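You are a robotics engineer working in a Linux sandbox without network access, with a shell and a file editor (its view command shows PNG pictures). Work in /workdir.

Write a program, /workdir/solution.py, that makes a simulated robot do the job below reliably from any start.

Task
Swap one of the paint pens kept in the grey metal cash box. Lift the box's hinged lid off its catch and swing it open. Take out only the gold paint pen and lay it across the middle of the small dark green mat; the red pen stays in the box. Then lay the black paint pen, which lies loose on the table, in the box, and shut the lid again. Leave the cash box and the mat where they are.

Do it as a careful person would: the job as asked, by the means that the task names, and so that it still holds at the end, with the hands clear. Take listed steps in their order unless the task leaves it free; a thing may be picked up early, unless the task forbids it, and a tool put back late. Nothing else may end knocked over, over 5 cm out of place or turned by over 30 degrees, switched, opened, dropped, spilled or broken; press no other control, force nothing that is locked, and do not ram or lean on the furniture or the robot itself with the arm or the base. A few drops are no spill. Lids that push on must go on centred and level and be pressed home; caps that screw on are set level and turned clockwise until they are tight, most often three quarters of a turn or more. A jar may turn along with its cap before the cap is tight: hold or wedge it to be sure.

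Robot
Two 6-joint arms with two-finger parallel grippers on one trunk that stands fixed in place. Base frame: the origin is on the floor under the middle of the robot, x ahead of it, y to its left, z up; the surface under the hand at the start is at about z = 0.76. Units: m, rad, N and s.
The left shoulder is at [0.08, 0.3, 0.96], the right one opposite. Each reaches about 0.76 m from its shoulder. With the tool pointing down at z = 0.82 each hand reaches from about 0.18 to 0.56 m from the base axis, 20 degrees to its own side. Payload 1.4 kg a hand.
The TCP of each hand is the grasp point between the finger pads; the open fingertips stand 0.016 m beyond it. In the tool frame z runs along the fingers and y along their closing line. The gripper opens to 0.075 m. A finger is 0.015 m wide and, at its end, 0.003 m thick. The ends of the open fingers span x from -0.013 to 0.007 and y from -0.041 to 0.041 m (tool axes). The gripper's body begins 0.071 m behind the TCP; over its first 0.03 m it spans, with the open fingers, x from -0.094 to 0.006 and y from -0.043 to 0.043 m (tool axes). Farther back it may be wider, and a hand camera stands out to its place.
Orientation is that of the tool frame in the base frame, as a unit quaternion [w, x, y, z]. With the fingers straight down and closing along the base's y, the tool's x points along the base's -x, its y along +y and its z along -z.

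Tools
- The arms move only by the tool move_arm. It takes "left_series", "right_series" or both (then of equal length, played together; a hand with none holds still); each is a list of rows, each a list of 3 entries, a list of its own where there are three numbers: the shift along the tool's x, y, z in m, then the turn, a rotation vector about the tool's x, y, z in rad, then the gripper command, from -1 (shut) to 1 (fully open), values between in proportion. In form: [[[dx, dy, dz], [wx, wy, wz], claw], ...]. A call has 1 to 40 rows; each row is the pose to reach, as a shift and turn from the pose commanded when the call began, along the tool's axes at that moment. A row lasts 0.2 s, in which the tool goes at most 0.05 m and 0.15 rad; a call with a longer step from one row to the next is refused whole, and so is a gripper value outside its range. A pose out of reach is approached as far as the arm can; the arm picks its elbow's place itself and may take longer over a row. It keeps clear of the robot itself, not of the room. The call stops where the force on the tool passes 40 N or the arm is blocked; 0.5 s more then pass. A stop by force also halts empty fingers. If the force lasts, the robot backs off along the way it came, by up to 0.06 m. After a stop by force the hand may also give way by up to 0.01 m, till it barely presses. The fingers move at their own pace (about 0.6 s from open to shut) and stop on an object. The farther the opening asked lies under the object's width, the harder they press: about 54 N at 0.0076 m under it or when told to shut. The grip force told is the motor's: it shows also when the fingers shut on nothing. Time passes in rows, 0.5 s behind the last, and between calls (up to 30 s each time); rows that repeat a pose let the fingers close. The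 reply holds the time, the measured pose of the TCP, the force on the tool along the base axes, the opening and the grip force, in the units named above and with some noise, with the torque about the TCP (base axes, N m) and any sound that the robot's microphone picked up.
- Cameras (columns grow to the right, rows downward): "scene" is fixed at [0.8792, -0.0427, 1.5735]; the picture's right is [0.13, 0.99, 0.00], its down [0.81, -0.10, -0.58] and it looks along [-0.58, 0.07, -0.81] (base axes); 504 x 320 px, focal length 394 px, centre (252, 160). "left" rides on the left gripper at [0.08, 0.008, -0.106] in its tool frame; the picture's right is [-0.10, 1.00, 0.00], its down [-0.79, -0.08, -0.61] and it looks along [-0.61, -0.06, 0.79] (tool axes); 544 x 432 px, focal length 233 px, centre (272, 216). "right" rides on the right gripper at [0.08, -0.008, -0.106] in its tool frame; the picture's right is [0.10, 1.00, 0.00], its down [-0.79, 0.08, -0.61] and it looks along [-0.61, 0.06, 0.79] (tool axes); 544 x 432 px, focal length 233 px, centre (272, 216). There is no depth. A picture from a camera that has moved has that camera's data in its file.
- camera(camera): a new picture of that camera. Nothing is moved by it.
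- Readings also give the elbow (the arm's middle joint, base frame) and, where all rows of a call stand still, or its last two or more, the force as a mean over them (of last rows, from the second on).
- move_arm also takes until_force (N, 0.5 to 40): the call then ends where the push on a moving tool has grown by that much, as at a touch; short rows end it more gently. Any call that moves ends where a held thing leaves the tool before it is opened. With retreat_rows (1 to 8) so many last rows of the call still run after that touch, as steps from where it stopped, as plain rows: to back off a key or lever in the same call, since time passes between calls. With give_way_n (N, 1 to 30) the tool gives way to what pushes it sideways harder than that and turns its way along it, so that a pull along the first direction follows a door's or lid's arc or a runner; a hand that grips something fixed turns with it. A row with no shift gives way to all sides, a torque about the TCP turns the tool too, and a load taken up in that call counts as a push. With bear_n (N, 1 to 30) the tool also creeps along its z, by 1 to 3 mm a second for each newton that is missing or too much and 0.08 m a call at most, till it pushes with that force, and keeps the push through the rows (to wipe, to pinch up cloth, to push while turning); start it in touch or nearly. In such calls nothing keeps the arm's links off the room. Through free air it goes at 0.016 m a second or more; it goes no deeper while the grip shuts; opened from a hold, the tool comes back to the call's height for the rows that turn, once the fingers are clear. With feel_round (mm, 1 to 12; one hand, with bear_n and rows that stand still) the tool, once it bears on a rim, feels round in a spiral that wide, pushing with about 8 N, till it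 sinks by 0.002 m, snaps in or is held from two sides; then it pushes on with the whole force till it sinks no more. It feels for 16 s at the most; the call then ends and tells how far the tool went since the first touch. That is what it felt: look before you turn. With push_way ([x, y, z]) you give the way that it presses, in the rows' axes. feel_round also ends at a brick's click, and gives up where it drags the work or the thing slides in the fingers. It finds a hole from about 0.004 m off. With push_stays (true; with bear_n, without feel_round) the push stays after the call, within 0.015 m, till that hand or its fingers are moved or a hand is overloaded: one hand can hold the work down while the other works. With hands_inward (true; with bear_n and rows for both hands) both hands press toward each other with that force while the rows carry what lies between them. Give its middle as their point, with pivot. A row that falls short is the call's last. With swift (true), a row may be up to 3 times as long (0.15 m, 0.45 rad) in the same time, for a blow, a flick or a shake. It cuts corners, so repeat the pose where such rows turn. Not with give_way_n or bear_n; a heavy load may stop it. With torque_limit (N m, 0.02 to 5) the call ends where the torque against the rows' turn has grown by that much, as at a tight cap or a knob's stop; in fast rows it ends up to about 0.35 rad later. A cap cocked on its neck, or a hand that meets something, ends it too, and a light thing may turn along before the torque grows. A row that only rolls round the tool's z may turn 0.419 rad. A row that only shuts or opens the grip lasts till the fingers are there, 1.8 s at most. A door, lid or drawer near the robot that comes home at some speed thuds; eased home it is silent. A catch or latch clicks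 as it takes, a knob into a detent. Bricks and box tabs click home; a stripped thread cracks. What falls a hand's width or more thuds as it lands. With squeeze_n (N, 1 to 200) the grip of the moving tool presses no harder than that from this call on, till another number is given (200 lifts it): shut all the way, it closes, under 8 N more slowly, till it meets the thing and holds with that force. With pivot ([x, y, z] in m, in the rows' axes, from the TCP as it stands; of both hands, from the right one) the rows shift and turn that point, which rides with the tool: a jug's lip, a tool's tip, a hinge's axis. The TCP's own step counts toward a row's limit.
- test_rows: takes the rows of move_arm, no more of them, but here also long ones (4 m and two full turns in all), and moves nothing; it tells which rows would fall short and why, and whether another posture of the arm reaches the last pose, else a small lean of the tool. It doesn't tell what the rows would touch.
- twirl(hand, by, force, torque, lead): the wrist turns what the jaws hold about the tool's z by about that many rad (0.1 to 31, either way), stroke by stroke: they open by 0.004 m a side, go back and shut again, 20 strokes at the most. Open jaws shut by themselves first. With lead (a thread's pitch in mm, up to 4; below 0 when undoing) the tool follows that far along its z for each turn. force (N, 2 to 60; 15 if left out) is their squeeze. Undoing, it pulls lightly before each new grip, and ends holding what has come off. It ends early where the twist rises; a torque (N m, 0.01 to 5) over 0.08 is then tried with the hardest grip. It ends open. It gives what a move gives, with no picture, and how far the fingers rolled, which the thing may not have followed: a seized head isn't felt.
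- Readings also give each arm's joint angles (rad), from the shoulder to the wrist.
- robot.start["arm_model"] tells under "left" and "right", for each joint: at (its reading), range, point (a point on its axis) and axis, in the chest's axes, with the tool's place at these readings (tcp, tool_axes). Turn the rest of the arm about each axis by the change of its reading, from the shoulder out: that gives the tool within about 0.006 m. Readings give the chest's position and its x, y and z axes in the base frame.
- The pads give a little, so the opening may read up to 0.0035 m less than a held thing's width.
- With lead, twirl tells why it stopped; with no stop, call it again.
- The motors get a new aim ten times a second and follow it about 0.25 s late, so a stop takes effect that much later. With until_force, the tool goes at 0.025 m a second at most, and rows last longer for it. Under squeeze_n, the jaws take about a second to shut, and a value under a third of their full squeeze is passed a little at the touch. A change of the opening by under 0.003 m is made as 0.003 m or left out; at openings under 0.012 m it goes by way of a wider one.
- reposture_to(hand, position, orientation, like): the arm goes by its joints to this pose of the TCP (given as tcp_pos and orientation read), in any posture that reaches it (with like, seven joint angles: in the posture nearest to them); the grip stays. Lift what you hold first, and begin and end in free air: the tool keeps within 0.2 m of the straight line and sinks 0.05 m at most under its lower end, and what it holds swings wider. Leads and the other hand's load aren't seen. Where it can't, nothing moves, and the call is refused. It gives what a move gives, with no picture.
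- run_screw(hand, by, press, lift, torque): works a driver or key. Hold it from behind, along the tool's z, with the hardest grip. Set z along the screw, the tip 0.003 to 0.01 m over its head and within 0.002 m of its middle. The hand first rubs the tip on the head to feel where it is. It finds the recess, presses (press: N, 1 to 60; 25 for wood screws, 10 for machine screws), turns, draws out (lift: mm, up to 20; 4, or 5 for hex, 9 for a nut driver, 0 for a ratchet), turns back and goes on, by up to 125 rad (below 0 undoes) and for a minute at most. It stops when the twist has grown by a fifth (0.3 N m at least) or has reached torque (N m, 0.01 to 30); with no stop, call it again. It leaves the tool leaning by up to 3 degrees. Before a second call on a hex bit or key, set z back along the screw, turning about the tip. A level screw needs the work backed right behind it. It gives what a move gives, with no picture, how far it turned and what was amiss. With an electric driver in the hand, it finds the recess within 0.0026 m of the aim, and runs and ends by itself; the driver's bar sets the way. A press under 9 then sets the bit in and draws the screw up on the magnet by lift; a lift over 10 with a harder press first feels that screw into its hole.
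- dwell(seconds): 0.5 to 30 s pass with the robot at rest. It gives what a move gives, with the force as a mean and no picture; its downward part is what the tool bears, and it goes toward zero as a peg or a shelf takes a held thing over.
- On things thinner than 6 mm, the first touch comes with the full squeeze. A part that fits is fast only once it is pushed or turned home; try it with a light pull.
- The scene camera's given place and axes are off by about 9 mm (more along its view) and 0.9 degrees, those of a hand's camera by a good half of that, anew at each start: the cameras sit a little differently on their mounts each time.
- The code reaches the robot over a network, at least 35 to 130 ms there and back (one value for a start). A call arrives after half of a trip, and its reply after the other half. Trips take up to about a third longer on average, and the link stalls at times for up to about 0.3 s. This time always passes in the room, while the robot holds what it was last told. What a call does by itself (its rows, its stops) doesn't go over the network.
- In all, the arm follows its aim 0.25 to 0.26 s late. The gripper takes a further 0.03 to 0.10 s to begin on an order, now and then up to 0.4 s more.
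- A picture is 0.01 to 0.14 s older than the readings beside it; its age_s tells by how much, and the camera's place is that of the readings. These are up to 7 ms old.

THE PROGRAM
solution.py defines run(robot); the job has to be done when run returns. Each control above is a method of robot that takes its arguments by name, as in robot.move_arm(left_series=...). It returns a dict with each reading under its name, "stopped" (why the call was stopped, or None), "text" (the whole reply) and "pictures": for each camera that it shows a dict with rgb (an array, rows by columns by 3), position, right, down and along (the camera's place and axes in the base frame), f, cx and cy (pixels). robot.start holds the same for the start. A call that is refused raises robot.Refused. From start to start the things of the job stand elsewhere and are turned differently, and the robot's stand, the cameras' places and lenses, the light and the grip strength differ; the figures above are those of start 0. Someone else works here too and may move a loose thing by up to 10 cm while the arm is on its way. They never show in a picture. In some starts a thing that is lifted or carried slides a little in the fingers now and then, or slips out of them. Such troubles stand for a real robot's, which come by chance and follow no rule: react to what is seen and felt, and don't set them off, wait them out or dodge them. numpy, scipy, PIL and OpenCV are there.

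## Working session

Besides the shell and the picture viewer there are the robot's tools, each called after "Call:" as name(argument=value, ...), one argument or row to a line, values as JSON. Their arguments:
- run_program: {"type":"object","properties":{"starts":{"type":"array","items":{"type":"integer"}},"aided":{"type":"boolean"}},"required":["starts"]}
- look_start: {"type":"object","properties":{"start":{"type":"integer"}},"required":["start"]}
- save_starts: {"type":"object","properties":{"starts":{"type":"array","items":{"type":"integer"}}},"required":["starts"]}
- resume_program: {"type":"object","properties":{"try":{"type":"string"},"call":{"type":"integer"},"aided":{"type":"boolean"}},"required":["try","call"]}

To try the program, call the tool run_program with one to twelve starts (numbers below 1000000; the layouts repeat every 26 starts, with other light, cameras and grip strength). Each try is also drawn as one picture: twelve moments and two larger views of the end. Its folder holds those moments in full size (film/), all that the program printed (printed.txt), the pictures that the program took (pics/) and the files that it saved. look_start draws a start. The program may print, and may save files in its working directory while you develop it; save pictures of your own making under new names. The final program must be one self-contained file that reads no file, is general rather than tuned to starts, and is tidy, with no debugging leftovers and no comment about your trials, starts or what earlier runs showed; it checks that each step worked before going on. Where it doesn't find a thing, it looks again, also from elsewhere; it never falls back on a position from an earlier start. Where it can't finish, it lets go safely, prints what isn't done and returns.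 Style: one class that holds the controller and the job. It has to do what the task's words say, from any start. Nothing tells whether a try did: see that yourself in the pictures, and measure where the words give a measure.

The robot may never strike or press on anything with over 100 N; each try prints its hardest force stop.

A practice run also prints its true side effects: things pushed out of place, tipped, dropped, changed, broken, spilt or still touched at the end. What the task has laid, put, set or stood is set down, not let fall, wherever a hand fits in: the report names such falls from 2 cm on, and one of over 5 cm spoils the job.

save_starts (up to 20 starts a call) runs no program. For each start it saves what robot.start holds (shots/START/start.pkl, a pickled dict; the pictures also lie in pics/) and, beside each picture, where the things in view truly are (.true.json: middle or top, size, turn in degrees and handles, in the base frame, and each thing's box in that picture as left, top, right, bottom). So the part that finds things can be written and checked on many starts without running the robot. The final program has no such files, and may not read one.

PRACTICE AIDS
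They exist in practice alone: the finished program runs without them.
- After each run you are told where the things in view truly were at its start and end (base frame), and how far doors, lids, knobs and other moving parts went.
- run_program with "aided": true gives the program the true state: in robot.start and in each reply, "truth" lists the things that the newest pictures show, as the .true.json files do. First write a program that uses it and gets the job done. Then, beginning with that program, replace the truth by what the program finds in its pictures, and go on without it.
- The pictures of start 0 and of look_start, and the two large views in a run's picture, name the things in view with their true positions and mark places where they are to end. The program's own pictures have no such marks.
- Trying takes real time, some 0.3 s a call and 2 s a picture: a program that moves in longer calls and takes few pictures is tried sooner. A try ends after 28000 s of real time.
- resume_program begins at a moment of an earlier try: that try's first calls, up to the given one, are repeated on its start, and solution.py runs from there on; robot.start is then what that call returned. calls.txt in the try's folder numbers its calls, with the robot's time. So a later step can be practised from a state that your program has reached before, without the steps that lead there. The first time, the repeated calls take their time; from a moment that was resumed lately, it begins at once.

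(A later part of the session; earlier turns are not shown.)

Call:
run_program(
  starts=[68,73,74,76,53,63],
  aided=true,
)

```text
start 68: the program ran to its end; ended at 264 s after 235 calls; force stops 0; side effects: none; picture: runs/059_start68/film.png
truly, at the start (base frame, m): cash box lid middle [0.47, 0.098, 0.836], turned to -0.0 degrees (shut 0.0, open 105.0); small craft mat middle [0.363, -0.216, 0.761], turned 165.0 degrees; paint pen middle [0.336, -0.08, 0.766], turned -90.0 degrees; cash box middle [0.47, 0.1, 0.786], turned 0.0 degrees; tape backing middle [0.627, -0.243, 0.76], its own corners [[0.63, -0.216, 0.76], [0.603, -0.23, 0.76], [0.624, -0.269, 0.76], [0.651, -0.255, 0.76]], 100% lying open; tape backing middle [0.574, -0.136, 0.76], its own corners [[0.61, -0.116, 0.76], [0.536, -0.12, 0.76], [0.538, -0.156, 0.76], [0.613, -0.152, 0.76]], 100% lying open; paint pen cap middle [0.283, -0.081, 0.766], turned -90.0 degrees; ribbon offcut middle [0.64, -0.367, 0.762]; 50 dollar hang tag middle [0.402, 0.587, 0.76], turned -177.0 degrees; 35 dollar hang tag middle [0.345, 0.587, 0.76], turned 180.0 degrees; packed bath pouf middle [0.646, 0.517, 0.815], turned -86.0 degrees; paper scrap middle [0.633, -0.502, 0.761], its own corners [[0.679, -0.466, 0.76], [0.574, -0.5, 0.76], [0.586, -0.538, 0.76], [0.691, -0.504, 0.76]], 100% lying open; 25 dollar hang tag middle [0.288, 0.587, 0.76], turned 177.0 degrees; fern gift bow middle [0.653, 0.491, 0.986], turned -88.0 degrees; body mist bottle middle [0.7, 0.459, 0.855], turned -85.0 degrees; fern gift bag middle [0.686, 0.501, 0.861]
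truly, at the end (base frame, m): cash box lid middle [0.47, 0.105, 0.836], turned to -0.0 degrees (shut 0.0, open 105.0); paint pen middle [0.36, -0.213, 0.768], turned -18.0 degrees; small craft mat middle [0.363, -0.216, 0.761], turned 165.0 degrees; paint pen cap middle [0.345, -0.264, 0.768], turned -18.0 degrees; 25 dollar hang tag middle [0.288, 0.587, 0.76], turned 177.0 degrees; 35 dollar hang tag middle [0.345, 0.587, 0.76], turned 180.0 degrees; 50 dollar hang tag middle [0.402, 0.587, 0.76], turned -177.0 degrees; water glass middle [0.3, -0.633, 0.813], turned -90.0 degrees; cash box middle [0.47, 0.108, 0.786], turned -1.0 degrees; tape backing middle [0.574, -0.136, 0.76], its own corners [[0.61, -0.116, 0.76], [0.536, -0.12, 0.76], [0.538, -0.156, 0.76], [0.613, -0.152, 0.76]], 100% lying open; tape backing middle [0.627, -0.243, 0.76], its own corners [[0.63, -0.216, 0.76], [0.603, -0.23, 0.76], [0.624, -0.269, 0.76], [0.651, -0.255, 0.76]], 100% lying open; ribbon offcut middle [0.64, -0.367, 0.762]; fern gift bow middle [0.653, 0.491, 0.986], turned -88.0 degrees; packed bath pouf middle [0.646, 0.517, 0.815], turned -86.0 degrees; empty gift bag middle [0.415, -0.715, 0.861]; fern gift bag middle [0.686, 0.501, 0.861]
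truly, parts that move: cash box lid turns from 0 (shut) to 105 (open) degrees: -0 at the start, -0 to 105 on the way, -0 at the end
108.6 grip 0.0132 36.9 [-0.0009 -0.0004  0.0066] pen[440, 81, 10]/-92.0/90 mat[363, -216, 1]/165.0/0 pen[336, -80, 6]/-90.0/90 pen[489, 103, 10]/-90.0/90
145.1 off 0.0046 pen[360, -213, 8]/-18.0/90 mat[363, -216, 1]/165.0/0 pen[336, -80, 6]/-90.0/90 pen[489, 103, 10]/-90.0/90
192.5 grip 0.0097 45.1 [ 0.0004 -0.0006  0.0036] pen[360, -213, 8]/-18.0/90 mat[363, -216, 1]/165.0/0 pen[336, -80, 6]/-89.0/90 pen[489, 103, 10]/-90.0/90
222.5 off 0.0045 pen[360, -213, 8]/-18.0/90 mat[363, -216, 1]/165.0/0 pen[455, 69, 10]/-89.0/90 pen[489, 102, 10]/-90.0/90
239.3 pic 28 spot red None
247.1 handle 0.0076 46.8 R [-16.  -51.9  96.5] [-0.3 -1.4  2.4] L [ -3.   6. 108.] [ 1.  1. -3.] lid 11.2 box [-1. -2.] moved [1. 5.] -1.0 0
    253.1 ['heard: click']
259.4 shut R [ -13.9 -135.2   97.4] [-0.6 -1.3  0.3] L [ -5.  -3. 127.] [-1.  0.  3.] lid -0.0 box [-3.  1.] moved [-1.  8.] -1.0 0
The gold pen lies across the mat, the black pen is in the box and the lid is shut.

start 73: the program ran to its end; ended at 277 s after 170 calls; force stops 0; side effects: none; picture: runs/059_start73/film.png
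truly, at the start (base frame, m): cash box lid middle [0.47, 0.048, 0.836], turned to -0.0 degrees (shut 0.0, open 105.0); small craft mat middle [0.469, -0.181, 0.761], turned -27.0 degrees; paint pen middle [0.336, -0.13, 0.766], turned -90.0 degrees; cash box top [0.47, 0.05, 0.764], turned 0.0 degrees; paint pen cap middle [0.283, -0.131, 0.766], turned -90.0 degrees; tape backing middle [0.574, -0.186, 0.76], its own corners [[0.61, -0.166, 0.76], [0.536, -0.17, 0.76], [0.538, -0.206, 0.76], [0.613, -0.202, 0.76]], 100% lying open; tape backing middle [0.627, -0.293, 0.76], its own corners [[0.63, -0.266, 0.76], [0.603, -0.28, 0.76], [0.624, -0.319, 0.76], [0.651, -0.305, 0.76]], 100% lying open; 50 dollar hang tag middle [0.402, 0.537, 0.76], turned -177.0 degrees; 35 dollar hang tag middle [0.345, 0.537, 0.76], turned 180.0 degrees; cash box middle [0.47, 0.05, 0.786], turned 0.0 degrees; ribbon offcut middle [0.64, -0.417, 0.762]; fern gift bow middle [0.653, 0.441, 0.986], turned -88.0 degrees; body mist bottle middle [0.7, 0.409, 0.855], turned -85.0 degrees; fern gift bag middle [0.686, 0.451, 0.861]; fern gift bag front handle middle [0.671, 0.445, 1.003], turned -88.0 degrees; bottle cap middle [0.694, 0.484, 0.914], turned -83.0 degrees
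truly, at the end (base frame, m): cash box lid middle [0.47, 0.047, 0.836], turned to -0.0 degrees (shut 0.0, open 105.0); paint pen middle [0.474, -0.179, 0.768], turned -30.0 degrees; small craft mat middle [0.469, -0.181, 0.761], turned -27.0 degrees; paint pen cap middle [0.448, -0.225, 0.768], turned -30.0 degrees; 35 dollar hang tag middle [0.345, 0.537, 0.76], turned 180.0 degrees; 50 dollar hang tag middle [0.402, 0.537, 0.76], turned -177.0 degrees; tape backing middle [0.574, -0.186, 0.76], its own corners [[0.61, -0.166, 0.76], [0.536, -0.17, 0.76], [0.538, -0.206, 0.76], [0.613, -0.202, 0.76]], 100% lying open; tape backing middle [0.627, -0.293, 0.76], its own corners [[0.63, -0.266, 0.76], [0.603, -0.28, 0.76], [0.624, -0.319, 0.76], [0.651, -0.305, 0.76]], 100% lying open; water glass middle [0.3, -0.683, 0.813], turned -90.0 degrees; cash box middle [0.47, 0.049, 0.786], turned 3.0 degrees; fern gift bow middle [0.653, 0.441, 0.986], turned -88.0 degrees; ribbon offcut middle [0.64, -0.417, 0.762]; fern gift bag front handle middle [0.671, 0.445, 1.003], turned -88.0 degrees; fern gift bag middle [0.686, 0.451, 0.861]; body mist bottle middle [0.7, 0.409, 0.855], turned -85.0 degrees; bottle cap middle [0.694, 0.484, 0.914], turned -83.0 degrees
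truly, parts that move: cash box lid turns from 0 (shut) to 105 (open) degrees: -0 at the start, -0 to 105 on the way, -0 at the end
114.9 grip 0.0136 45.6 [-0.0013 -0.0009  0.0021] pen[441, 32, 10]/-91.0/90 mat[469, -181, 1]/-27.0/0 pen[336, -130, 6]/-90.0/90 pen[491, 57, 10]/-88.0/90
153.6 off 0.0037 pen[474, -179, 8]/-30.0/90 mat[469, -181, 1]/-27.0/0 pen[336, -130, 6]/-90.0/90 pen[491, 57, 10]/-88.0/90
204.7 grip 0.0134 46.3 [-0.0008 -0.0006  0.003 ] pen[474, -179, 8]/-30.0/90 mat[469, -181, 1]/-27.0/0 pen[336, -130, 6]/-90.0/90 pen[491, 57, 10]/-88.0/90
234.3 off 0.0035 pen[474, -179, 8]/-30.0/90 mat[469, -181, 1]/-27.0/0 pen[458, 22, 10]/-88.0/90 pen[491, 57, 10]/-88.0/90
251.4 pic 28 spot red None
260.2 handle 0.0076 22.2 R [-16.9 -51.7  98.2] [-0.3 -1.4  2.2] L [ -6.   5. 104.] [ 0.  1. -1.] lid 14.6 box [  2. -12.] moved [ 2. -2.] 3.0 0
    266.4 ['heard: click']
272.5 shut R [ -15.1 -135.3   98.9] [-0.8 -1.2 -0.1] L [ -8.  -6. 121.] [-1.  0.  3.] lid -0.0 box [  0. -11.] moved [ 0. -1.] 3.0 0
The gold pen lies across the mat, the black pen is in the box and the lid is shut.

start 74: the program ran to its end; ended at 252 s after 161 calls; force stops 0; side effects: none; picture: runs/059_start74/film.png
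truly, at the start (base frame, m): cash box lid middle [0.52, 0.048, 0.836], turned to -0.0 degrees (shut 0.0, open 105.0); paint pen middle [0.486, 0.033, 0.77], turned -90.0 degrees; small craft mat middle [0.434, -0.24, 0.761], turned -35.0 degrees; paint pen middle [0.386, -0.13, 0.766], turned -90.0 degrees; paint pen cap middle [0.333, -0.131, 0.766], turned -90.0 degrees; 35 dollar hang tag middle [0.395, 0.537, 0.76], turned 180.0 degrees; 50 dollar hang tag middle [0.452, 0.537, 0.76], turned -177.0 degrees; 25 dollar hang tag middle [0.338, 0.537, 0.76], turned 177.0 degrees; tape backing middle [0.624, -0.186, 0.76], its own corners [[0.66, -0.166, 0.76], [0.586, -0.17, 0.76], [0.588, -0.206, 0.76], [0.663, -0.202, 0.76]], 100% lying open; cash box middle [0.52, 0.05, 0.786], turned 0.0 degrees; tape backing middle [0.677, -0.293, 0.76], its own corners [[0.68, -0.266, 0.76], [0.653, -0.28, 0.76], [0.674, -0.319, 0.76], [0.701, -0.305, 0.76]], 100% lying open; ribbon offcut middle [0.69, -0.417, 0.762]; fern gift bow middle [0.703, 0.441, 0.986], turned -88.0 degrees; fern gift bag middle [0.736, 0.451, 0.861]; bottle cap middle [0.744, 0.484, 0.914], turned -83.0 degrees; water glass middle [0.35, -0.683, 0.813], turned -90.0 degrees
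truly, at the end (base frame, m): cash box lid middle [0.524, 0.05, 0.836], turned to -0.0 degrees (shut 0.0, open 105.0); paint pen middle [0.438, -0.236, 0.768], turned -34.0 degrees; small craft mat middle [0.435, -0.239, 0.761], turned -34.0 degrees; paint pen cap middle [0.409, -0.279, 0.769], turned -34.0 degrees; 25 dollar hang tag middle [0.338, 0.537, 0.76], turned 177.0 degrees; 35 dollar hang tag middle [0.395, 0.537, 0.76], turned 180.0 degrees; 50 dollar hang tag middle [0.452, 0.537, 0.76], turned -177.0 degrees; water glass middle [0.35, -0.683, 0.813], turned -90.0 degrees; cash box middle [0.524, 0.052, 0.786], turned -3.0 degrees; tape backing middle [0.624, -0.186, 0.76], its own corners [[0.66, -0.166, 0.76], [0.586, -0.17, 0.76], [0.588, -0.206, 0.76], [0.663, -0.202, 0.76]], 100% lying open; tape backing middle [0.677, -0.293, 0.76], its own corners [[0.68, -0.266, 0.76], [0.653, -0.28, 0.76], [0.674, -0.319, 0.76], [0.701, -0.305, 0.76]], 100% lying open; fern gift bow middle [0.703, 0.441, 0.986], turned -88.0 degrees; ribbon offcut middle [0.69, -0.417, 0.762]
truly, parts that move: cash box lid turns from 0 (shut) to 105 (open) degrees: -0 at the start, -0 to 105 on the way, -0 at the end
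101.1 grip 0.0134 37.3 [ 0.0004 -0.0004  0.0027] pen[493, 32, 11]/-93.0/89 mat[434, -240, 1]/-35.0/0 pen[386, -130, 6]/-90.0/90 pen[542, 51, 10]/-91.0/90
137.6 off 0.0016 pen[438, -236, 8]/-34.0/90 mat[435, -239, 1]/-34.0/0 pen[386, -130, 6]/-90.0/90 pen[542, 51, 10]/-91.0/90
181.1 grip 0.0134 37.9 [0.0012 0.0016 0.0035] pen[438, -236, 8]/-34.0/90 mat[435, -239, 1]/-34.0/0 pen[387, -127, 6]/-90.0/90 pen[542, 51, 10]/-91.0/90
210.8 off 0.0017 pen[438, -236, 8]/-34.0/90 mat[435, -239, 1]/-34.0/0 pen[521, 15, 10]/-91.0/90 pen[542, 51, 10]/-91.0/90
227.5 pic 28 spot red None
235.9 handle 0.008 23.3 R [-20.1 -52.7  90.7] [ 0.6 -0.3  2.9] L [ -3.  12. 109.] [ 2. -1. -5.] lid 16.4 box [5. 1.] moved [7. 1.] -1.0 0
    241.9 ['heard: click']
247.8 shut R [ -20.4 -136.9   87. ] [ 0.3 -0.4  1.3] L [ -6.   3. 129.] [-1.  1.  2.] lid -0.0 box [2. 2.] moved [4. 2.] -3.0 0
The gold pen lies across the mat, the black pen is in the box and the lid is shut.

start 76: the program ran to its end; ended at 275 s after 241 calls; force stops 0; side effects: none; picture: runs/059_start76/film.png
truly, at the start (base frame, m): cash box lid middle [0.47, 0.148, 0.836], turned to -0.0 degrees (shut 0.0, open 105.0); small craft mat middle [0.416, -0.229, 0.761], turned 122.0 degrees; paint pen middle [0.336, -0.03, 0.766], turned -90.0 degrees; cash box middle [0.47, 0.15, 0.786], turned 0.0 degrees; ribbon offcut middle [0.64, -0.317, 0.762]; tape backing middle [0.627, -0.193, 0.76], its own corners [[0.63, -0.166, 0.76], [0.603, -0.18, 0.76], [0.624, -0.219, 0.76], [0.651, -0.205, 0.76]], 100% lying open; water glass middle [0.3, -0.583, 0.813], turned -90.0 degrees; paper scrap middle [0.633, -0.452, 0.761], its own corners [[0.679, -0.416, 0.76], [0.574, -0.45, 0.76], [0.586, -0.488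, 0.76], [0.691, -0.454, 0.76]], 100% lying open; tape backing middle [0.574, -0.086, 0.76], its own corners [[0.61, -0.066, 0.76], [0.536, -0.07, 0.76], [0.538, -0.106, 0.76], [0.613, -0.102, 0.76]], 100% lying open; paint pen cap middle [0.283, -0.031, 0.766], turned -90.0 degrees; soap box middle [0.665, -0.506, 0.79], turned -164.0 degrees; empty gift bag middle [0.415, -0.665, 0.861]; 50 dollar hang tag middle [0.402, 0.637, 0.76], turned -177.0 degrees; 35 dollar hang tag middle [0.345, 0.637, 0.76], turned 180.0 degrees; packed bath pouf middle [0.646, 0.567, 0.815], turned -86.0 degrees; body mist bottle middle [0.7, 0.509, 0.855], turned -85.0 degrees
truly, at the end (base frame, m): cash box lid middle [0.484, 0.149, 0.836], turned to -0.0 degrees (shut 0.0, open 105.0); paint pen middle [0.419, -0.228, 0.768], turned -60.0 degrees; small craft mat middle [0.416, -0.229, 0.761], turned 122.0 degrees; paint pen cap middle [0.374, -0.256, 0.769], turned -60.0 degrees; water glass middle [0.3, -0.583, 0.813], turned -90.0 degrees; cash box middle [0.484, 0.151, 0.786], turned -3.0 degrees; paint pen middle [0.5, 0.151, 0.77], turned -93.0 degrees; 25 dollar hang tag middle [0.288, 0.637, 0.76], turned 177.0 degrees; 35 dollar hang tag middle [0.345, 0.637, 0.76], turned 180.0 degrees; empty gift bag middle [0.415, -0.665, 0.861]; 50 dollar hang tag middle [0.402, 0.637, 0.76], turned -177.0 degrees; ribbon offcut middle [0.64, -0.317, 0.762]; paper scrap middle [0.633, -0.452, 0.761], its own corners [[0.679, -0.416, 0.76], [0.574, -0.45, 0.76], [0.586, -0.488, 0.76], [0.691, -0.454, 0.76]], 100% lying open; tape backing middle [0.627, -0.193, 0.76], its own corners [[0.63, -0.166, 0.76], [0.603, -0.18, 0.76], [0.624, -0.219, 0.76], [0.651, -0.205, 0.76]], 100%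 lying open; tape backing middle [0.574, -0.086, 0.76], its own corners [[0.61, -0.066, 0.76], [0.536, -0.07, 0.76], [0.538, -0.106, 0.76], [0.613, -0.102, 0.76]], 100% lying open; fern gift bow middle [0.653, 0.541, 0.986], turned -88.0 degrees
truly, parts that move: cash box lid turns from 0 (shut) to 105 (open) degrees: -0 at the start, -0 to 105 on the way, -0 at the end
106.9 grip 0.013 44.7 [-0.0007  0.0001  0.0063] pen[454, 131, 10]/-95.0/90 mat[416, -229, 1]/122.0/0 pen[336, -30, 6]/-90.0/90 pen[503, 151, 10]/-92.0/90
147.3 off 0.0024 pen[419, -228, 8]/-60.0/90 mat[416, -229, 1]/122.0/0 pen[336, -30, 6]/-90.0/90 pen[503, 151, 10]/-92.0/90
198.1 grip 0.0117 42.9 [-0.0005  0.0005  0.005 ] pen[419, -228, 8]/-60.0/90 mat[416, -229, 1]/122.0/0 pen[336, -28, 6]/-91.0/90 pen[503, 151, 10]/-92.0/90
234.1 off 0.0018 pen[419, -228, 8]/-60.0/90 mat[416, -229, 1]/122.0/0 pen[475, 121, 10]/-93.0/90 pen[504, 151, 10]/-92.0/90
251.2 pic 29 spot red None
259.1 handle 0.0081 19.5 R [-20.  -54.5  87.1] [ 0.4 -0.6  3.5] L [ -1.   8. 110.] [ 2. -1. -5.] lid 15.9 box [ 5. -4.] moved [18. -2.] -2.0 0
    264.8 ['heard: click']
270.7 shut R [ -19.4 -137.9   86.8] [-0.4 -1.2  0.9] L [ -2.   0. 133.] [-2. -0.  3.] lid -0.0 box [ 1. -1.] moved [14.  1.] -3.0 0
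The gold pen lies across the mat, the black pen is in the box and the lid is shut.

start 53: the program ran to its end; ended at 198 s after 134 calls; force stops 0; side effects: none; picture: runs/059_start53/film.png
truly, at the start (base frame, m): cash box lid middle [0.52, 0.048, 0.836], turned to -0.0 degrees (shut 0.0, open 105.0); paint pen middle [0.486, 0.033, 0.77], turned -90.0 degrees; small craft mat middle [0.491, -0.358, 0.761], turned -77.0 degrees; paint pen middle [0.386, -0.13, 0.766], turned -90.0 degrees; paint pen cap middle [0.333, -0.131, 0.766], turned -90.0 degrees; 35 dollar hang tag middle [0.395, 0.537, 0.76], turned 180.0 degrees; 50 dollar hang tag middle [0.452, 0.537, 0.76], turned -177.0 degrees; 25 dollar hang tag middle [0.338, 0.537, 0.76], turned 177.0 degrees; tape backing middle [0.624, -0.186, 0.76], its own corners [[0.66, -0.166, 0.76], [0.586, -0.17, 0.76], [0.588, -0.206, 0.76], [0.663, -0.202, 0.76]], 100% lying open; cash box middle [0.52, 0.05, 0.786], turned 0.0 degrees; tape backing middle [0.677, -0.293, 0.76], its own corners [[0.68, -0.266, 0.76], [0.653, -0.28, 0.76], [0.674, -0.319, 0.76], [0.701, -0.305, 0.76]], 100% lying open; ribbon offcut middle [0.69, -0.417, 0.762]; packed bath pouf middle [0.696, 0.467, 0.815], turned -86.0 degrees; fern gift bag middle [0.736, 0.451, 0.861]; body mist bottle middle [0.75, 0.409, 0.855], turned -85.0 degrees; bottle cap middle [0.744, 0.484, 0.914], turned -83.0 degrees
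truly, at the end (base frame, m): cash box lid middle [0.511, 0.047, 0.836], turned to -0.0 degrees (shut 0.0, open 105.0); paint pen middle [0.477, 0.027, 0.77], turned -88.0 degrees; small craft mat middle [0.491, -0.358, 0.761], turned -77.0 degrees; paint pen middle [0.386, -0.13, 0.766], turned -90.0 degrees; paint pen cap middle [0.333, -0.131, 0.766], turned -90.0 degrees; 25 dollar hang tag middle [0.338, 0.537, 0.76], turned 177.0 degrees; 35 dollar hang tag middle [0.395, 0.537, 0.76], turned 180.0 degrees; 50 dollar hang tag middle [0.452, 0.537, 0.76], turned -177.0 degrees; water glass middle [0.35, -0.683, 0.813], turned -90.0 degrees; cash box middle [0.511, 0.049, 0.786], turned 2.0 degrees; tape backing middle [0.624, -0.186, 0.76], its own corners [[0.66, -0.166, 0.76], [0.586, -0.17, 0.76], [0.588, -0.206, 0.76], [0.663, -0.202, 0.76]], 100% lying open; tape backing middle [0.677, -0.293, 0.76], its own corners [[0.68, -0.266, 0.76], [0.653, -0.28, 0.76], [0.674, -0.319, 0.76], [0.701, -0.305, 0.76]], 100% lying open; packed bath pouf middle [0.696, 0.467, 0.815], turned -86.0 degrees; ribbon offcut middle [0.69, -0.417, 0.762]
truly, parts that move: cash box lid turns from 0 (shut) to 105 (open) degrees: -0 at the start, -0 to 1 on the way, -0 at the end
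61.7 pic 4 spot red None
125.9 pic 7 spot red None
189.2 pic 10 spot red None
Stopped: the lid does not come open. Not done: open the cash box; lay the gold pen across the mat; lay the black pen in the box; see that the gold pen still lies there; s

start 63: the program ran to its end; ended at 267 s after 237 calls; force stops 0; side effects: none; picture: runs/059_start63/film.png
truly, at the start (base frame, m): cash box lid middle [0.47, 0.098, 0.836], turned to -0.0 degrees (shut 0.0, open 105.0); small craft mat middle [0.465, -0.062, 0.761], turned 30.0 degrees; paint pen middle [0.336, -0.08, 0.766], turned -90.0 degrees; cash box middle [0.47, 0.1, 0.786], turned 0.0 degrees; tape backing middle [0.627, -0.243, 0.76], its own corners [[0.63, -0.216, 0.76], [0.603, -0.23, 0.76], [0.624, -0.269, 0.76], [0.651, -0.255, 0.76]], 100% lying open; tape backing middle [0.574, -0.136, 0.76], its own corners [[0.61, -0.116, 0.76], [0.536, -0.12, 0.76], [0.538, -0.156, 0.76], [0.613, -0.152, 0.76]], 100% lying open; paint pen cap middle [0.283, -0.081, 0.766], turned -90.0 degrees; ribbon offcut middle [0.64, -0.367, 0.762]; 50 dollar hang tag middle [0.402, 0.587, 0.76], turned -177.0 degrees; 35 dollar hang tag middle [0.345, 0.587, 0.76], turned 180.0 degrees; paper scrap middle [0.633, -0.502, 0.761], its own corners [[0.679, -0.466, 0.76], [0.574, -0.5, 0.76], [0.586, -0.538, 0.76], [0.691, -0.504, 0.76]], 100% lying open; packed bath pouf middle [0.646, 0.517, 0.815], turned -86.0 degrees; fern gift bow middle [0.653, 0.491, 0.986], turned -88.0 degrees; body mist bottle middle [0.7, 0.459, 0.855], turned -85.0 degrees; clear cap middle [0.7, 0.459, 0.934], turned -85.0 degrees; fern gift bag middle [0.686, 0.501, 0.861]
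truly, at the end (base frame, m): cash box lid middle [0.475, 0.108, 0.836], turned to -0.0 degrees (shut 0.0, open 105.0); paint pen middle [0.465, -0.051, 0.769], turned 29.0 degrees; small craft mat middle [0.465, -0.062, 0.761], turned 30.0 degrees; 35 dollar hang tag middle [0.345, 0.587, 0.76], turned 180.0 degrees; 50 dollar hang tag middle [0.402, 0.587, 0.76], turned -177.0 degrees; water glass middle [0.3, -0.633, 0.813], turned -90.0 degrees; cash box middle [0.474, 0.111, 0.786], turned 3.0 degrees; paint pen cap middle [0.491, -0.097, 0.77], turned 29.0 degrees; tape backing middle [0.574, -0.136, 0.76], its own corners [[0.61, -0.116, 0.76], [0.536, -0.12, 0.76], [0.538, -0.156, 0.76], [0.613, -0.152, 0.76]], 100% lying open; tape backing middle [0.627, -0.243, 0.76], its own corners [[0.63, -0.216, 0.76], [0.603, -0.23, 0.76], [0.624, -0.269, 0.76], [0.651, -0.255, 0.76]], 100% lying open; ribbon offcut middle [0.64, -0.367, 0.762]; fern gift bow middle [0.653, 0.491, 0.986], turned -88.0 degrees; empty gift bag middle [0.415, -0.715, 0.861]; packed bath pouf middle [0.646, 0.517, 0.815], turned -86.0 degrees; paper scrap middle [0.633, -0.502, 0.761], its own corners [[0.679, -0.466, 0.76], [0.574, -0.5, 0.76], [0.586, -0.538, 0.76], [0.691, -0.504, 0.76]], 100% lying open; clear cap middle [0.7, 0.459, 0.934], turned -85.0 degrees
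truly, parts that move: cash box lid turns from 0 (shut) to 105 (open) degrees: -0 at the start, -0 to 105 on the way, -0 at the end
107.0 grip 0.0131 52.9 [0.0008 0.0002 0.0058] pen[445, 83, 10]/-89.0/90 mat[465, -62, 1]/30.0/0 pen[336, -80, 6]/-90.0/90 pen[493, 107, 10]/-86.0/90
148.9 off 0.0073 pen[465, -51, 9]/29.0/89 mat[465, -62, 1]/30.0/0 pen[336, -80, 6]/-90.0/90 pen[493, 107, 10]/-86.0/90
197.7 grip 0.0096 52.2 [0.0006 0.0001 0.0034] pen[465, -51, 9]/29.0/89 mat[465, -62, 1]/30.0/0 pen[336, -79, 6]/-89.0/90 pen[493, 107, 10]/-86.0/90
226.9 off 0.0068 pen[465, -51, 9]/29.0/89 mat[465, -62, 1]/30.0/0 pen[462, 81, 10]/-86.0/90 pen[493, 108, 10]/-88.0/90
242.8 pic 29 spot red None
251.1 handle 0.0077 25.9 R [-15.8 -51.8  95.6] [-0.6 -1.8  1.7] L [ -4.  10. 106.] [ 2. -0. -4.] lid 12.3 box [8. 0.] moved [5. 9.] 3.0 0
    257.0 ['heard: click']
262.4 shut R [ -17.5 -134.8   92.8] [-0.4 -1.6  0.1] L [ -5.  -1. 125.] [-1.  0.  2.] lid -0.0 box [6. 2.] moved [ 3. 11.] 3.0 0
The gold pen lies across the mat, the black pen is in the box and the lid is shut.
```

```bash
cd /workdir/runs/059_start53; head -62 log.txt | cut -c1-200; grep -c test_rows ../059_start68/calls.txt
```

```text
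4.4 level [-5.6  1.5  0. ] [ 4.8  3.  -0.8] [0.519 0.06  0.771] -3.3 [0.52, 0.05, 0.786]
13.1 clamp (2.8, 0, 0) R [ -17.1 -113.3   39.7] [-0.   0.5  0.4] L [-16. 113.  42.] [-0. -0.  0.] lid -0.0 box [  2. -10.] moved [0. 0.] 0.0 0
13.9 clamp (2.8, 0, 0) R [ -18.3 -108.4   41. ] [0.6 1.2 0.3] L [-17. 107.  40.] [ 0. -1.  0.] lid -0.0 box [  2. -10.] moved [0. 0.] 0.0 0
14.7 clamp (2.8, 0, 0) R [ -19.9 -102.5   42.7] [ 0.6  0.9 -0.1] L [-18.  99.  38.] [ 0. -0.  1.] lid -0.0 box [  2. -10.] moved [0. 0.] 0.0 0
15.5 clamp (2.8, 0, 0) R [-19.8 -96.5  43.9] [ 0.7  1.  -0.1] L [-17.  93.  39.] [ 0. -0.  0.] lid -0.0 box [  2. -10.] moved [0. 0.] 0.0 0
16.3 clamp (2.8, 0, 0) R [-19.4 -92.   45.4] [ 0.7  1.6 -0.3] L [-18.  86.  38.] [ 0. -0.  1.] lid -0.0 box [  2. -10.] moved [0. 0.] 0.0 0
17.1 clamp (2.8, 0, 0) R [-19.5 -91.4  45.4] [ 1.2  3.4 -0.5] L [-18.  79.  37.] [-0.  0.  1.] lid -0.0 box [  2. -10.] moved [0. 0.] 0.0 0
18.0 clamp (2.8, 0, 0) R [-19.5 -91.3  45.3] [ 1.2  3.6 -0.6] L [-19.  74.  37.] [ 1. -1.  0.] lid -0.0 box [  2. -10.] moved [0. 0.] 0.0 0
18.8 clamp (2.8, 0, 0) R [-19.5 -91.2  45.3] [ 1.2  3.6 -0.6] L [-17.  73.  37.] [ 1. -3. -1.] lid -0.0 box [  2. -10.] moved [0. 0.] 0.0 0
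19.6 clamp (5.0, 0, 0) R [-19.5 -90.3  45.5] [ 1.1  5.6 -1. ] L [-18.  72.  36.] [-0. -5. -0.] lid -0.0 box [  2. -10.] moved [0. 0.] 0.0 0
20.5 clamp (5.0, 0, 0) R [-19.5 -90.2  45.5] [ 1.2  5.9 -1.1] L [-18.  72.  36.] [ 0. -5. -1.] lid -0.0 box [  3. -10.] moved [1. 0.] 0.0 0
21.5 clamp (0, 0, 0) R [-15.5 -85.   43.8] [0.8 0.5 0.3] L [-16.  83.  37.] [ 0. -1. -0.] lid -0.0 box [ 3. -1.] moved [1. 0.] 0.0 0
22.7 clamp (0, 4.5, 0) R [-14.9 -84.1  48.9] [0.6 0.4 2.9] L [-16.  83.  37.] [ 0. -1. -0.] lid -0.0 box [ 3. -1.] moved [1. 0.] 0.0 0
23.5 clamp (0, 4.5, 0) R [-13.9 -84.7  53.6] [0.4 0.5 2.8] L [-16.  83.  37.] [-0. -1. -0.] lid -0.0 box [ 3. -1.] moved [1. 0.] 0.0 0
24.3 clamp (0, 4.5, 0) R [-13.6 -84.6  57.9] [0.3 0.4 3. ] L [-16.  83.  37.] [ 0. -1. -0.] lid -0.0 box [ 3. -1.] moved [1. 0.] 0.0 0
25.1 clamp (0, 4.5, 0) R [-13.3 -84.5  61.3] [0.2 0.2 3. ] L [-16.  83.  37.] [ 0. -1. -0.] lid -0.0 box [ 3. -1.] moved [1. 0.] 0.0 0
25.9 clamp (0, 4.5, 0) R [-12.9 -85.1  65.2] [0.3 0.6 2.9] L [-16.  83.  37.] [ 0. -1. -0.] lid -0.0 box [ 3. -1.] moved [1. 0.] 0.0 0
26.6 clamp (0, 4.5, 0) R [-12.8 -84.9  70.7] [0.4 0.8 2.5] L [-16.  83.  37.] [ 0. -1. -0.] lid -0.0 box [ 3. -1.] moved [1. 0.] 0.0 0
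27.4 clamp (0, 4.5, 0) R [-12.5 -85.4  72. ] [0.2 0.7 2.6] L [-16.  83.  37.] [ 0. -1. -0.] lid 0.0 box [ 3. -1.] moved [1. 0.] 0.0 0
28.2 clamp (0, 4.5, 0) R [-12.7 -85.2  72. ] [0.2 0.5 2.8] L [-16.  83.  38.] [ 0. -1. -0.] lid 0.0 box [ 3. -1.] moved [1. 0.] 0.0 0
29.4 clamp (7.5, 3.5, 0) R [-13.6 -81.8  72. ] [0.5 8.3 2.2] L [-18.  81.  37.] [-1. -7. -1.] lid 0.0 box [ 3. -1.] moved [1. 0.] 0.0 0
30.4 clamp (15.0, 3.5, 0) R [-14.7 -79.3  72.7] [ 0.2 14.5  2.5] L [-20.  79.  36.] [  0. -14.  -1.] lid 0.0 box [ 3. -1.] moved [1. 0.] 1.0 0
32.2 clamp (15, 3, 20) R [-11.1 -74.6  75.1] [ 0.7 14.9  1.9] L [-20.  79.  36.] [  1. -15.  -2.] lid 0.9 box [ 3. -1.] moved [1. 0.] 1.0 0
35.6 clamp (1.0, 4.5, 41) R [ -6.5 -78.4  75.8] [-0.3  0.9  4.1] L [-16.  82.  35.] [ 0. -2.  1.] lid -0.0 box [-3. -1.] moved [-5.  0.] 1.0 0
36.6 clamp (2.0, 4.5, 41) R [ -5.2 -78.8  84.4] [-0.3  1.9  3.8] L [-16.  82.  35.] [-0. -1.  1.] lid -0.0 box [-3. -1.] moved [-5.  0.] 1.0 0
37.4 clamp (2.0, 4.5, 41) R [  1.2 -64.1 115.6] [-0.3  0.6  1.4] L [-16.  82.  35.] [-0. -1.  1.] lid -0.0 box [-3. -1.] moved [-5.  0.] 1.0 0
39.5 clamp (2.0, 2.5, 25) R [ -9.2 -55.4 116.2] [-0.7 -0.7  0.4] L [-16.  82.  35.] [-0. -1.  1.] lid -0.0 box [-3. -1.] moved [-5.  0.] 1.0 0
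41.3 clamp (1.5, 2.5, 5) R [-14.3 -55.3 112.6] [-0.3 -0.7  0.4] L [-16.  82.  35.] [-0. -1.  1.] lid -0.0 box [-3. -1.] moved [-5.  0.] 1.0 0
53.4 sweep right 89 R [-15.2 104.3 207.2] [ 0.5  1.3 -0.7] L [-21. 132. 187.] [ 1. -1. -1.] lid -0.0 box [-3. -1.] moved [-5.  0.] 1.0 0
56.0 sweep left 116 R [-15.3 104.5 207.4] [ 0.6  1.4 -0.7] L [-19. 173. 172.] [ 1. -0. -0.] lid -0.0 box [-3. -1.] moved [-5.  0.] 1.0 0
61.7 pic 4 spot red None
68.5 level [ 0.4 -0.3  0. ] [ 4.3  2.9 -0.8] [0.517 0.06  0.772] -2.8 [0.516, 0.049, 0.786]
77.2 clamp (2.8, 0, 0) R [ -16.5 -114.1   39.8] [0.4 1.1 0.6] L [-17. 113.  43.] [ 0. -1.  0.] lid -0.0 box [  5. -11.] moved [ 1. -1.] 2.0 0
78.0 clamp (2.8, 0, 0) R [ -18.5 -108.6   40.8] [0.8 1.2 0.4] L [-18. 106.  40.] [ 0. -0.  0.] lid -0.0 box [  5. -11.] moved [ 1. -1.] 2.0 0
78.8 clamp (2.8, 0, 0) R [ -19.7 -103.2   41.9] [0.9 1.4 0.1] L [-19. 101.  38.] [ 0. -1.  0.] lid -0.0 box [  5. -11.] moved [ 1. -1.] 2.0 0
79.5 clamp (2.8, 0, 0) R [-20.3 -98.3  42.8] [1.1 1.7 0.1] L [-18.  95.  37.] [ 0. -1.  0.] lid -0.0 box [  5. -11.] moved [ 1. -1.] 2.0 0
80.3 clamp (2.8, 0, 0) R [-19.8 -94.   43.9] [1.1 1.9 0.1] L [-18.  89.  37.] [ 0. -0.  0.] lid -0.0 box [  5. -11.] moved [ 1. -1.] 2.0 0
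81.1 clamp (2.8, 0, 0) R [-19.6 -93.1  44. ] [ 1.5  3.6 -0.3] L [-19.  84.  37.] [-0. -1.  1.] lid -0.0 box [  5. -11.] moved [ 1. -1.] 2.0 0
81.9 clamp (2.8, 0, 0) R [-19.3 -93.   44.1] [ 1.6  3.9 -0.1] L [-21.  78.  37.] [ 1. -1.  0.] lid -0.0 box [  5. -11.] moved [ 1. -1.] 2.0 0
82.7 clamp (2.8, 0, 0) R [-19.2 -92.7  44. ] [ 1.5  3.8 -0.1] L [-20.  74.  37.] [ 2. -2. -0.] lid -0.0 box [  5. -11.] moved [ 1. -1.] 2.0 0
83.5 clamp (2.8, 0, 0) R [-19.2 -92.7  44. ] [ 1.6  3.9 -0.1] L [-17.  73.  37.] [ 1. -3. -1.] lid -0.0 box [  5. -11.] moved [ 1. -1.] 2.0 0
84.3 clamp (5.0, 0, 0) R [-19.3 -92.   44. ] [ 1.5  5.8 -0. ] L [-17.  71.  36.] [ 0. -5. -1.] lid -0.0 box [  5. -11.] moved [ 1. -1.] 2.0 0
85.2 clamp (5.0, 0, 0) R [-19.3 -91.8  44. ] [ 1.4  6.  -0.4] L [-17.  71.  37.] [ 0. -5. -1.] lid -0.0 box [  5. -11.] moved [ 1. -1.] 2.0 0
86.2 clamp (0, 0, 0) R [-15.4 -85.   42.4] [0.8 0.3 0.5] L [-15.  84.  38.] [ 0. -1. -0.] lid -0.0 box [ 5. -1.] moved [ 1. -1.] 2.0 0
87.6 clamp (0, 4.5, 0) R [-12.8 -84.7  49.7] [0.4 0.7 2.1] L [-15.  83.  38.] [ 0. -1. -0.] lid -0.0 box [ 5. -1.] moved [ 1. -1.] 2.0 0
88.3 clamp (0, 4.5, 0) R [-12.7 -84.3  53.8] [-0.   0.2  2.1] L [-15.  84.  38.] [ 0. -1. -0.] lid -0.0 box [ 5. -1.] moved [ 1. -1.] 2.0 0
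89.1 clamp (0, 4.5, 0) R [-11.6 -84.5  59.9] [0.2 0.4 2.4] L [-15.  84.  38.] [ 0. -1. -0.] lid -0.0 box [ 5. -1.] moved [ 1. -1.] 2.0 0
89.9 clamp (0, 4.5, 0) R [-11.4 -84.7  63.8] [0.2 0.4 2.6] L [-15.  84.  38.] [ 0. -1. -0.] lid -0.0 box [ 5. -1.] moved [ 1. -1.] 2.0 0
90.7 clamp (0, 4.5, 0) R [-10.7 -85.2  68. ] [0.2 0.6 2.7] L [-15.  84.  38.] [ 0. -1. -0.] lid -0.0 box [ 5. -1.] moved [ 1. -1.] 2.0 0
91.5 clamp (0, 4.5, 0) R [-10.4 -85.2  71.8] [0.1 0.6 2.6] L [-15.  84.  38.] [ 0. -1. -0.] lid 0.0 box [ 5. -1.] moved [ 1. -1.] 2.0 0
92.3 clamp (0, 4.5, 0) R [-10.4 -85.4  72.1] [-0.2  0.3  2.9] L [-15.  84.  38.] [ 0. -1. -0.] lid 0.0 box [ 5. -1.] moved [ 1. -1.] 2.0 0
93.5 clamp (7.5, 3.5, 0) R [-11.7 -82.   72.5] [0.1 8.  2.5] L [-18.  82.  37.] [-0. -7. -1.] lid 0.0 box [ 5. -1.] moved [ 1. -1.] 2.0 0
94.5 clamp (15.0, 3.5, 0) R [-13.  -79.3  72.8] [-0.2 14.1  2.7] L [-18.  80.  37.] [ -0. -14.  -2.] lid 0.0 box [ 5. -0.] moved [1. 0.] 2.0 0
96.3 clamp (15, 3, 20) R [ -9.4 -74.8  75.5] [ 0.5 14.9  1.6] L [-19.  79.  37.] [ -0. -15.  -2.] lid 1.0 box [ 5. -0.] moved [1. 0.] 2.0 0
99.9 clamp (1.0, 4.5, 41) R [ -4.9 -77.9  75.8] [-2.2 -0.3  5.6] L [-16.  82.  34.] [ 1. -2.  1.] lid -0.0 box [ 0. -1.] moved [-4. -1.] 1.0 0
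100.8 clamp (2.0, 4.5, 41) R [ -4.5 -78.8  82.1] [-2.2  0.7  5.5] L [-16.  82.  34.] [-1. -1.  1.] lid -0.0 box [ 0. -1.] moved [-4. -1.] 1.0 0
101.6 clamp (2.0, 4.5, 41) R [  2.4 -66.5 109.9] [-1.1  0.2  2.1] L [-16.  82.  34.] [-1. -1.  1.] lid -0.0 box [ 0. -1.] moved [-4. -1.] 1.0 0
103.5 clamp (2.0, 2.5, 25) R [ -8.8 -56.  116.9] [-0.5 -0.4  0.3] L [-16.  82.  34.] [-1. -1.  1.] lid -0.0 box [ 0. -1.] moved [-4. -1.] 1.0 0
105.3 clamp (1.5, 2.5, 5) R [-12.9 -56.  112.6] [-0.1 -0.3  0.6] L [-17.  82.  34.] [-0. -1.  1.] lid -0.0 box [ 0. -1.] moved [-4. -1.] 1.0 0
117.5 sweep right 89 R [-14.5 104.6 206.5] [ 0.5  1.4 -0.8] L [-21. 132. 187.] [ 1. -1. -1.] lid -0.0 box [ 0. -1.] moved [-4. -1.] 1.0 0
120.1 sweep left 116 R [-14.3 105.4 206.7] [ 0.5  1.1 -0.7] L [-19. 173. 172.] [ 1. -0. -0.] lid -0.0 box [ 0. -1.] moved [-4. -1.] 1.0 0
125.9 pic 7 spot red None
80
```

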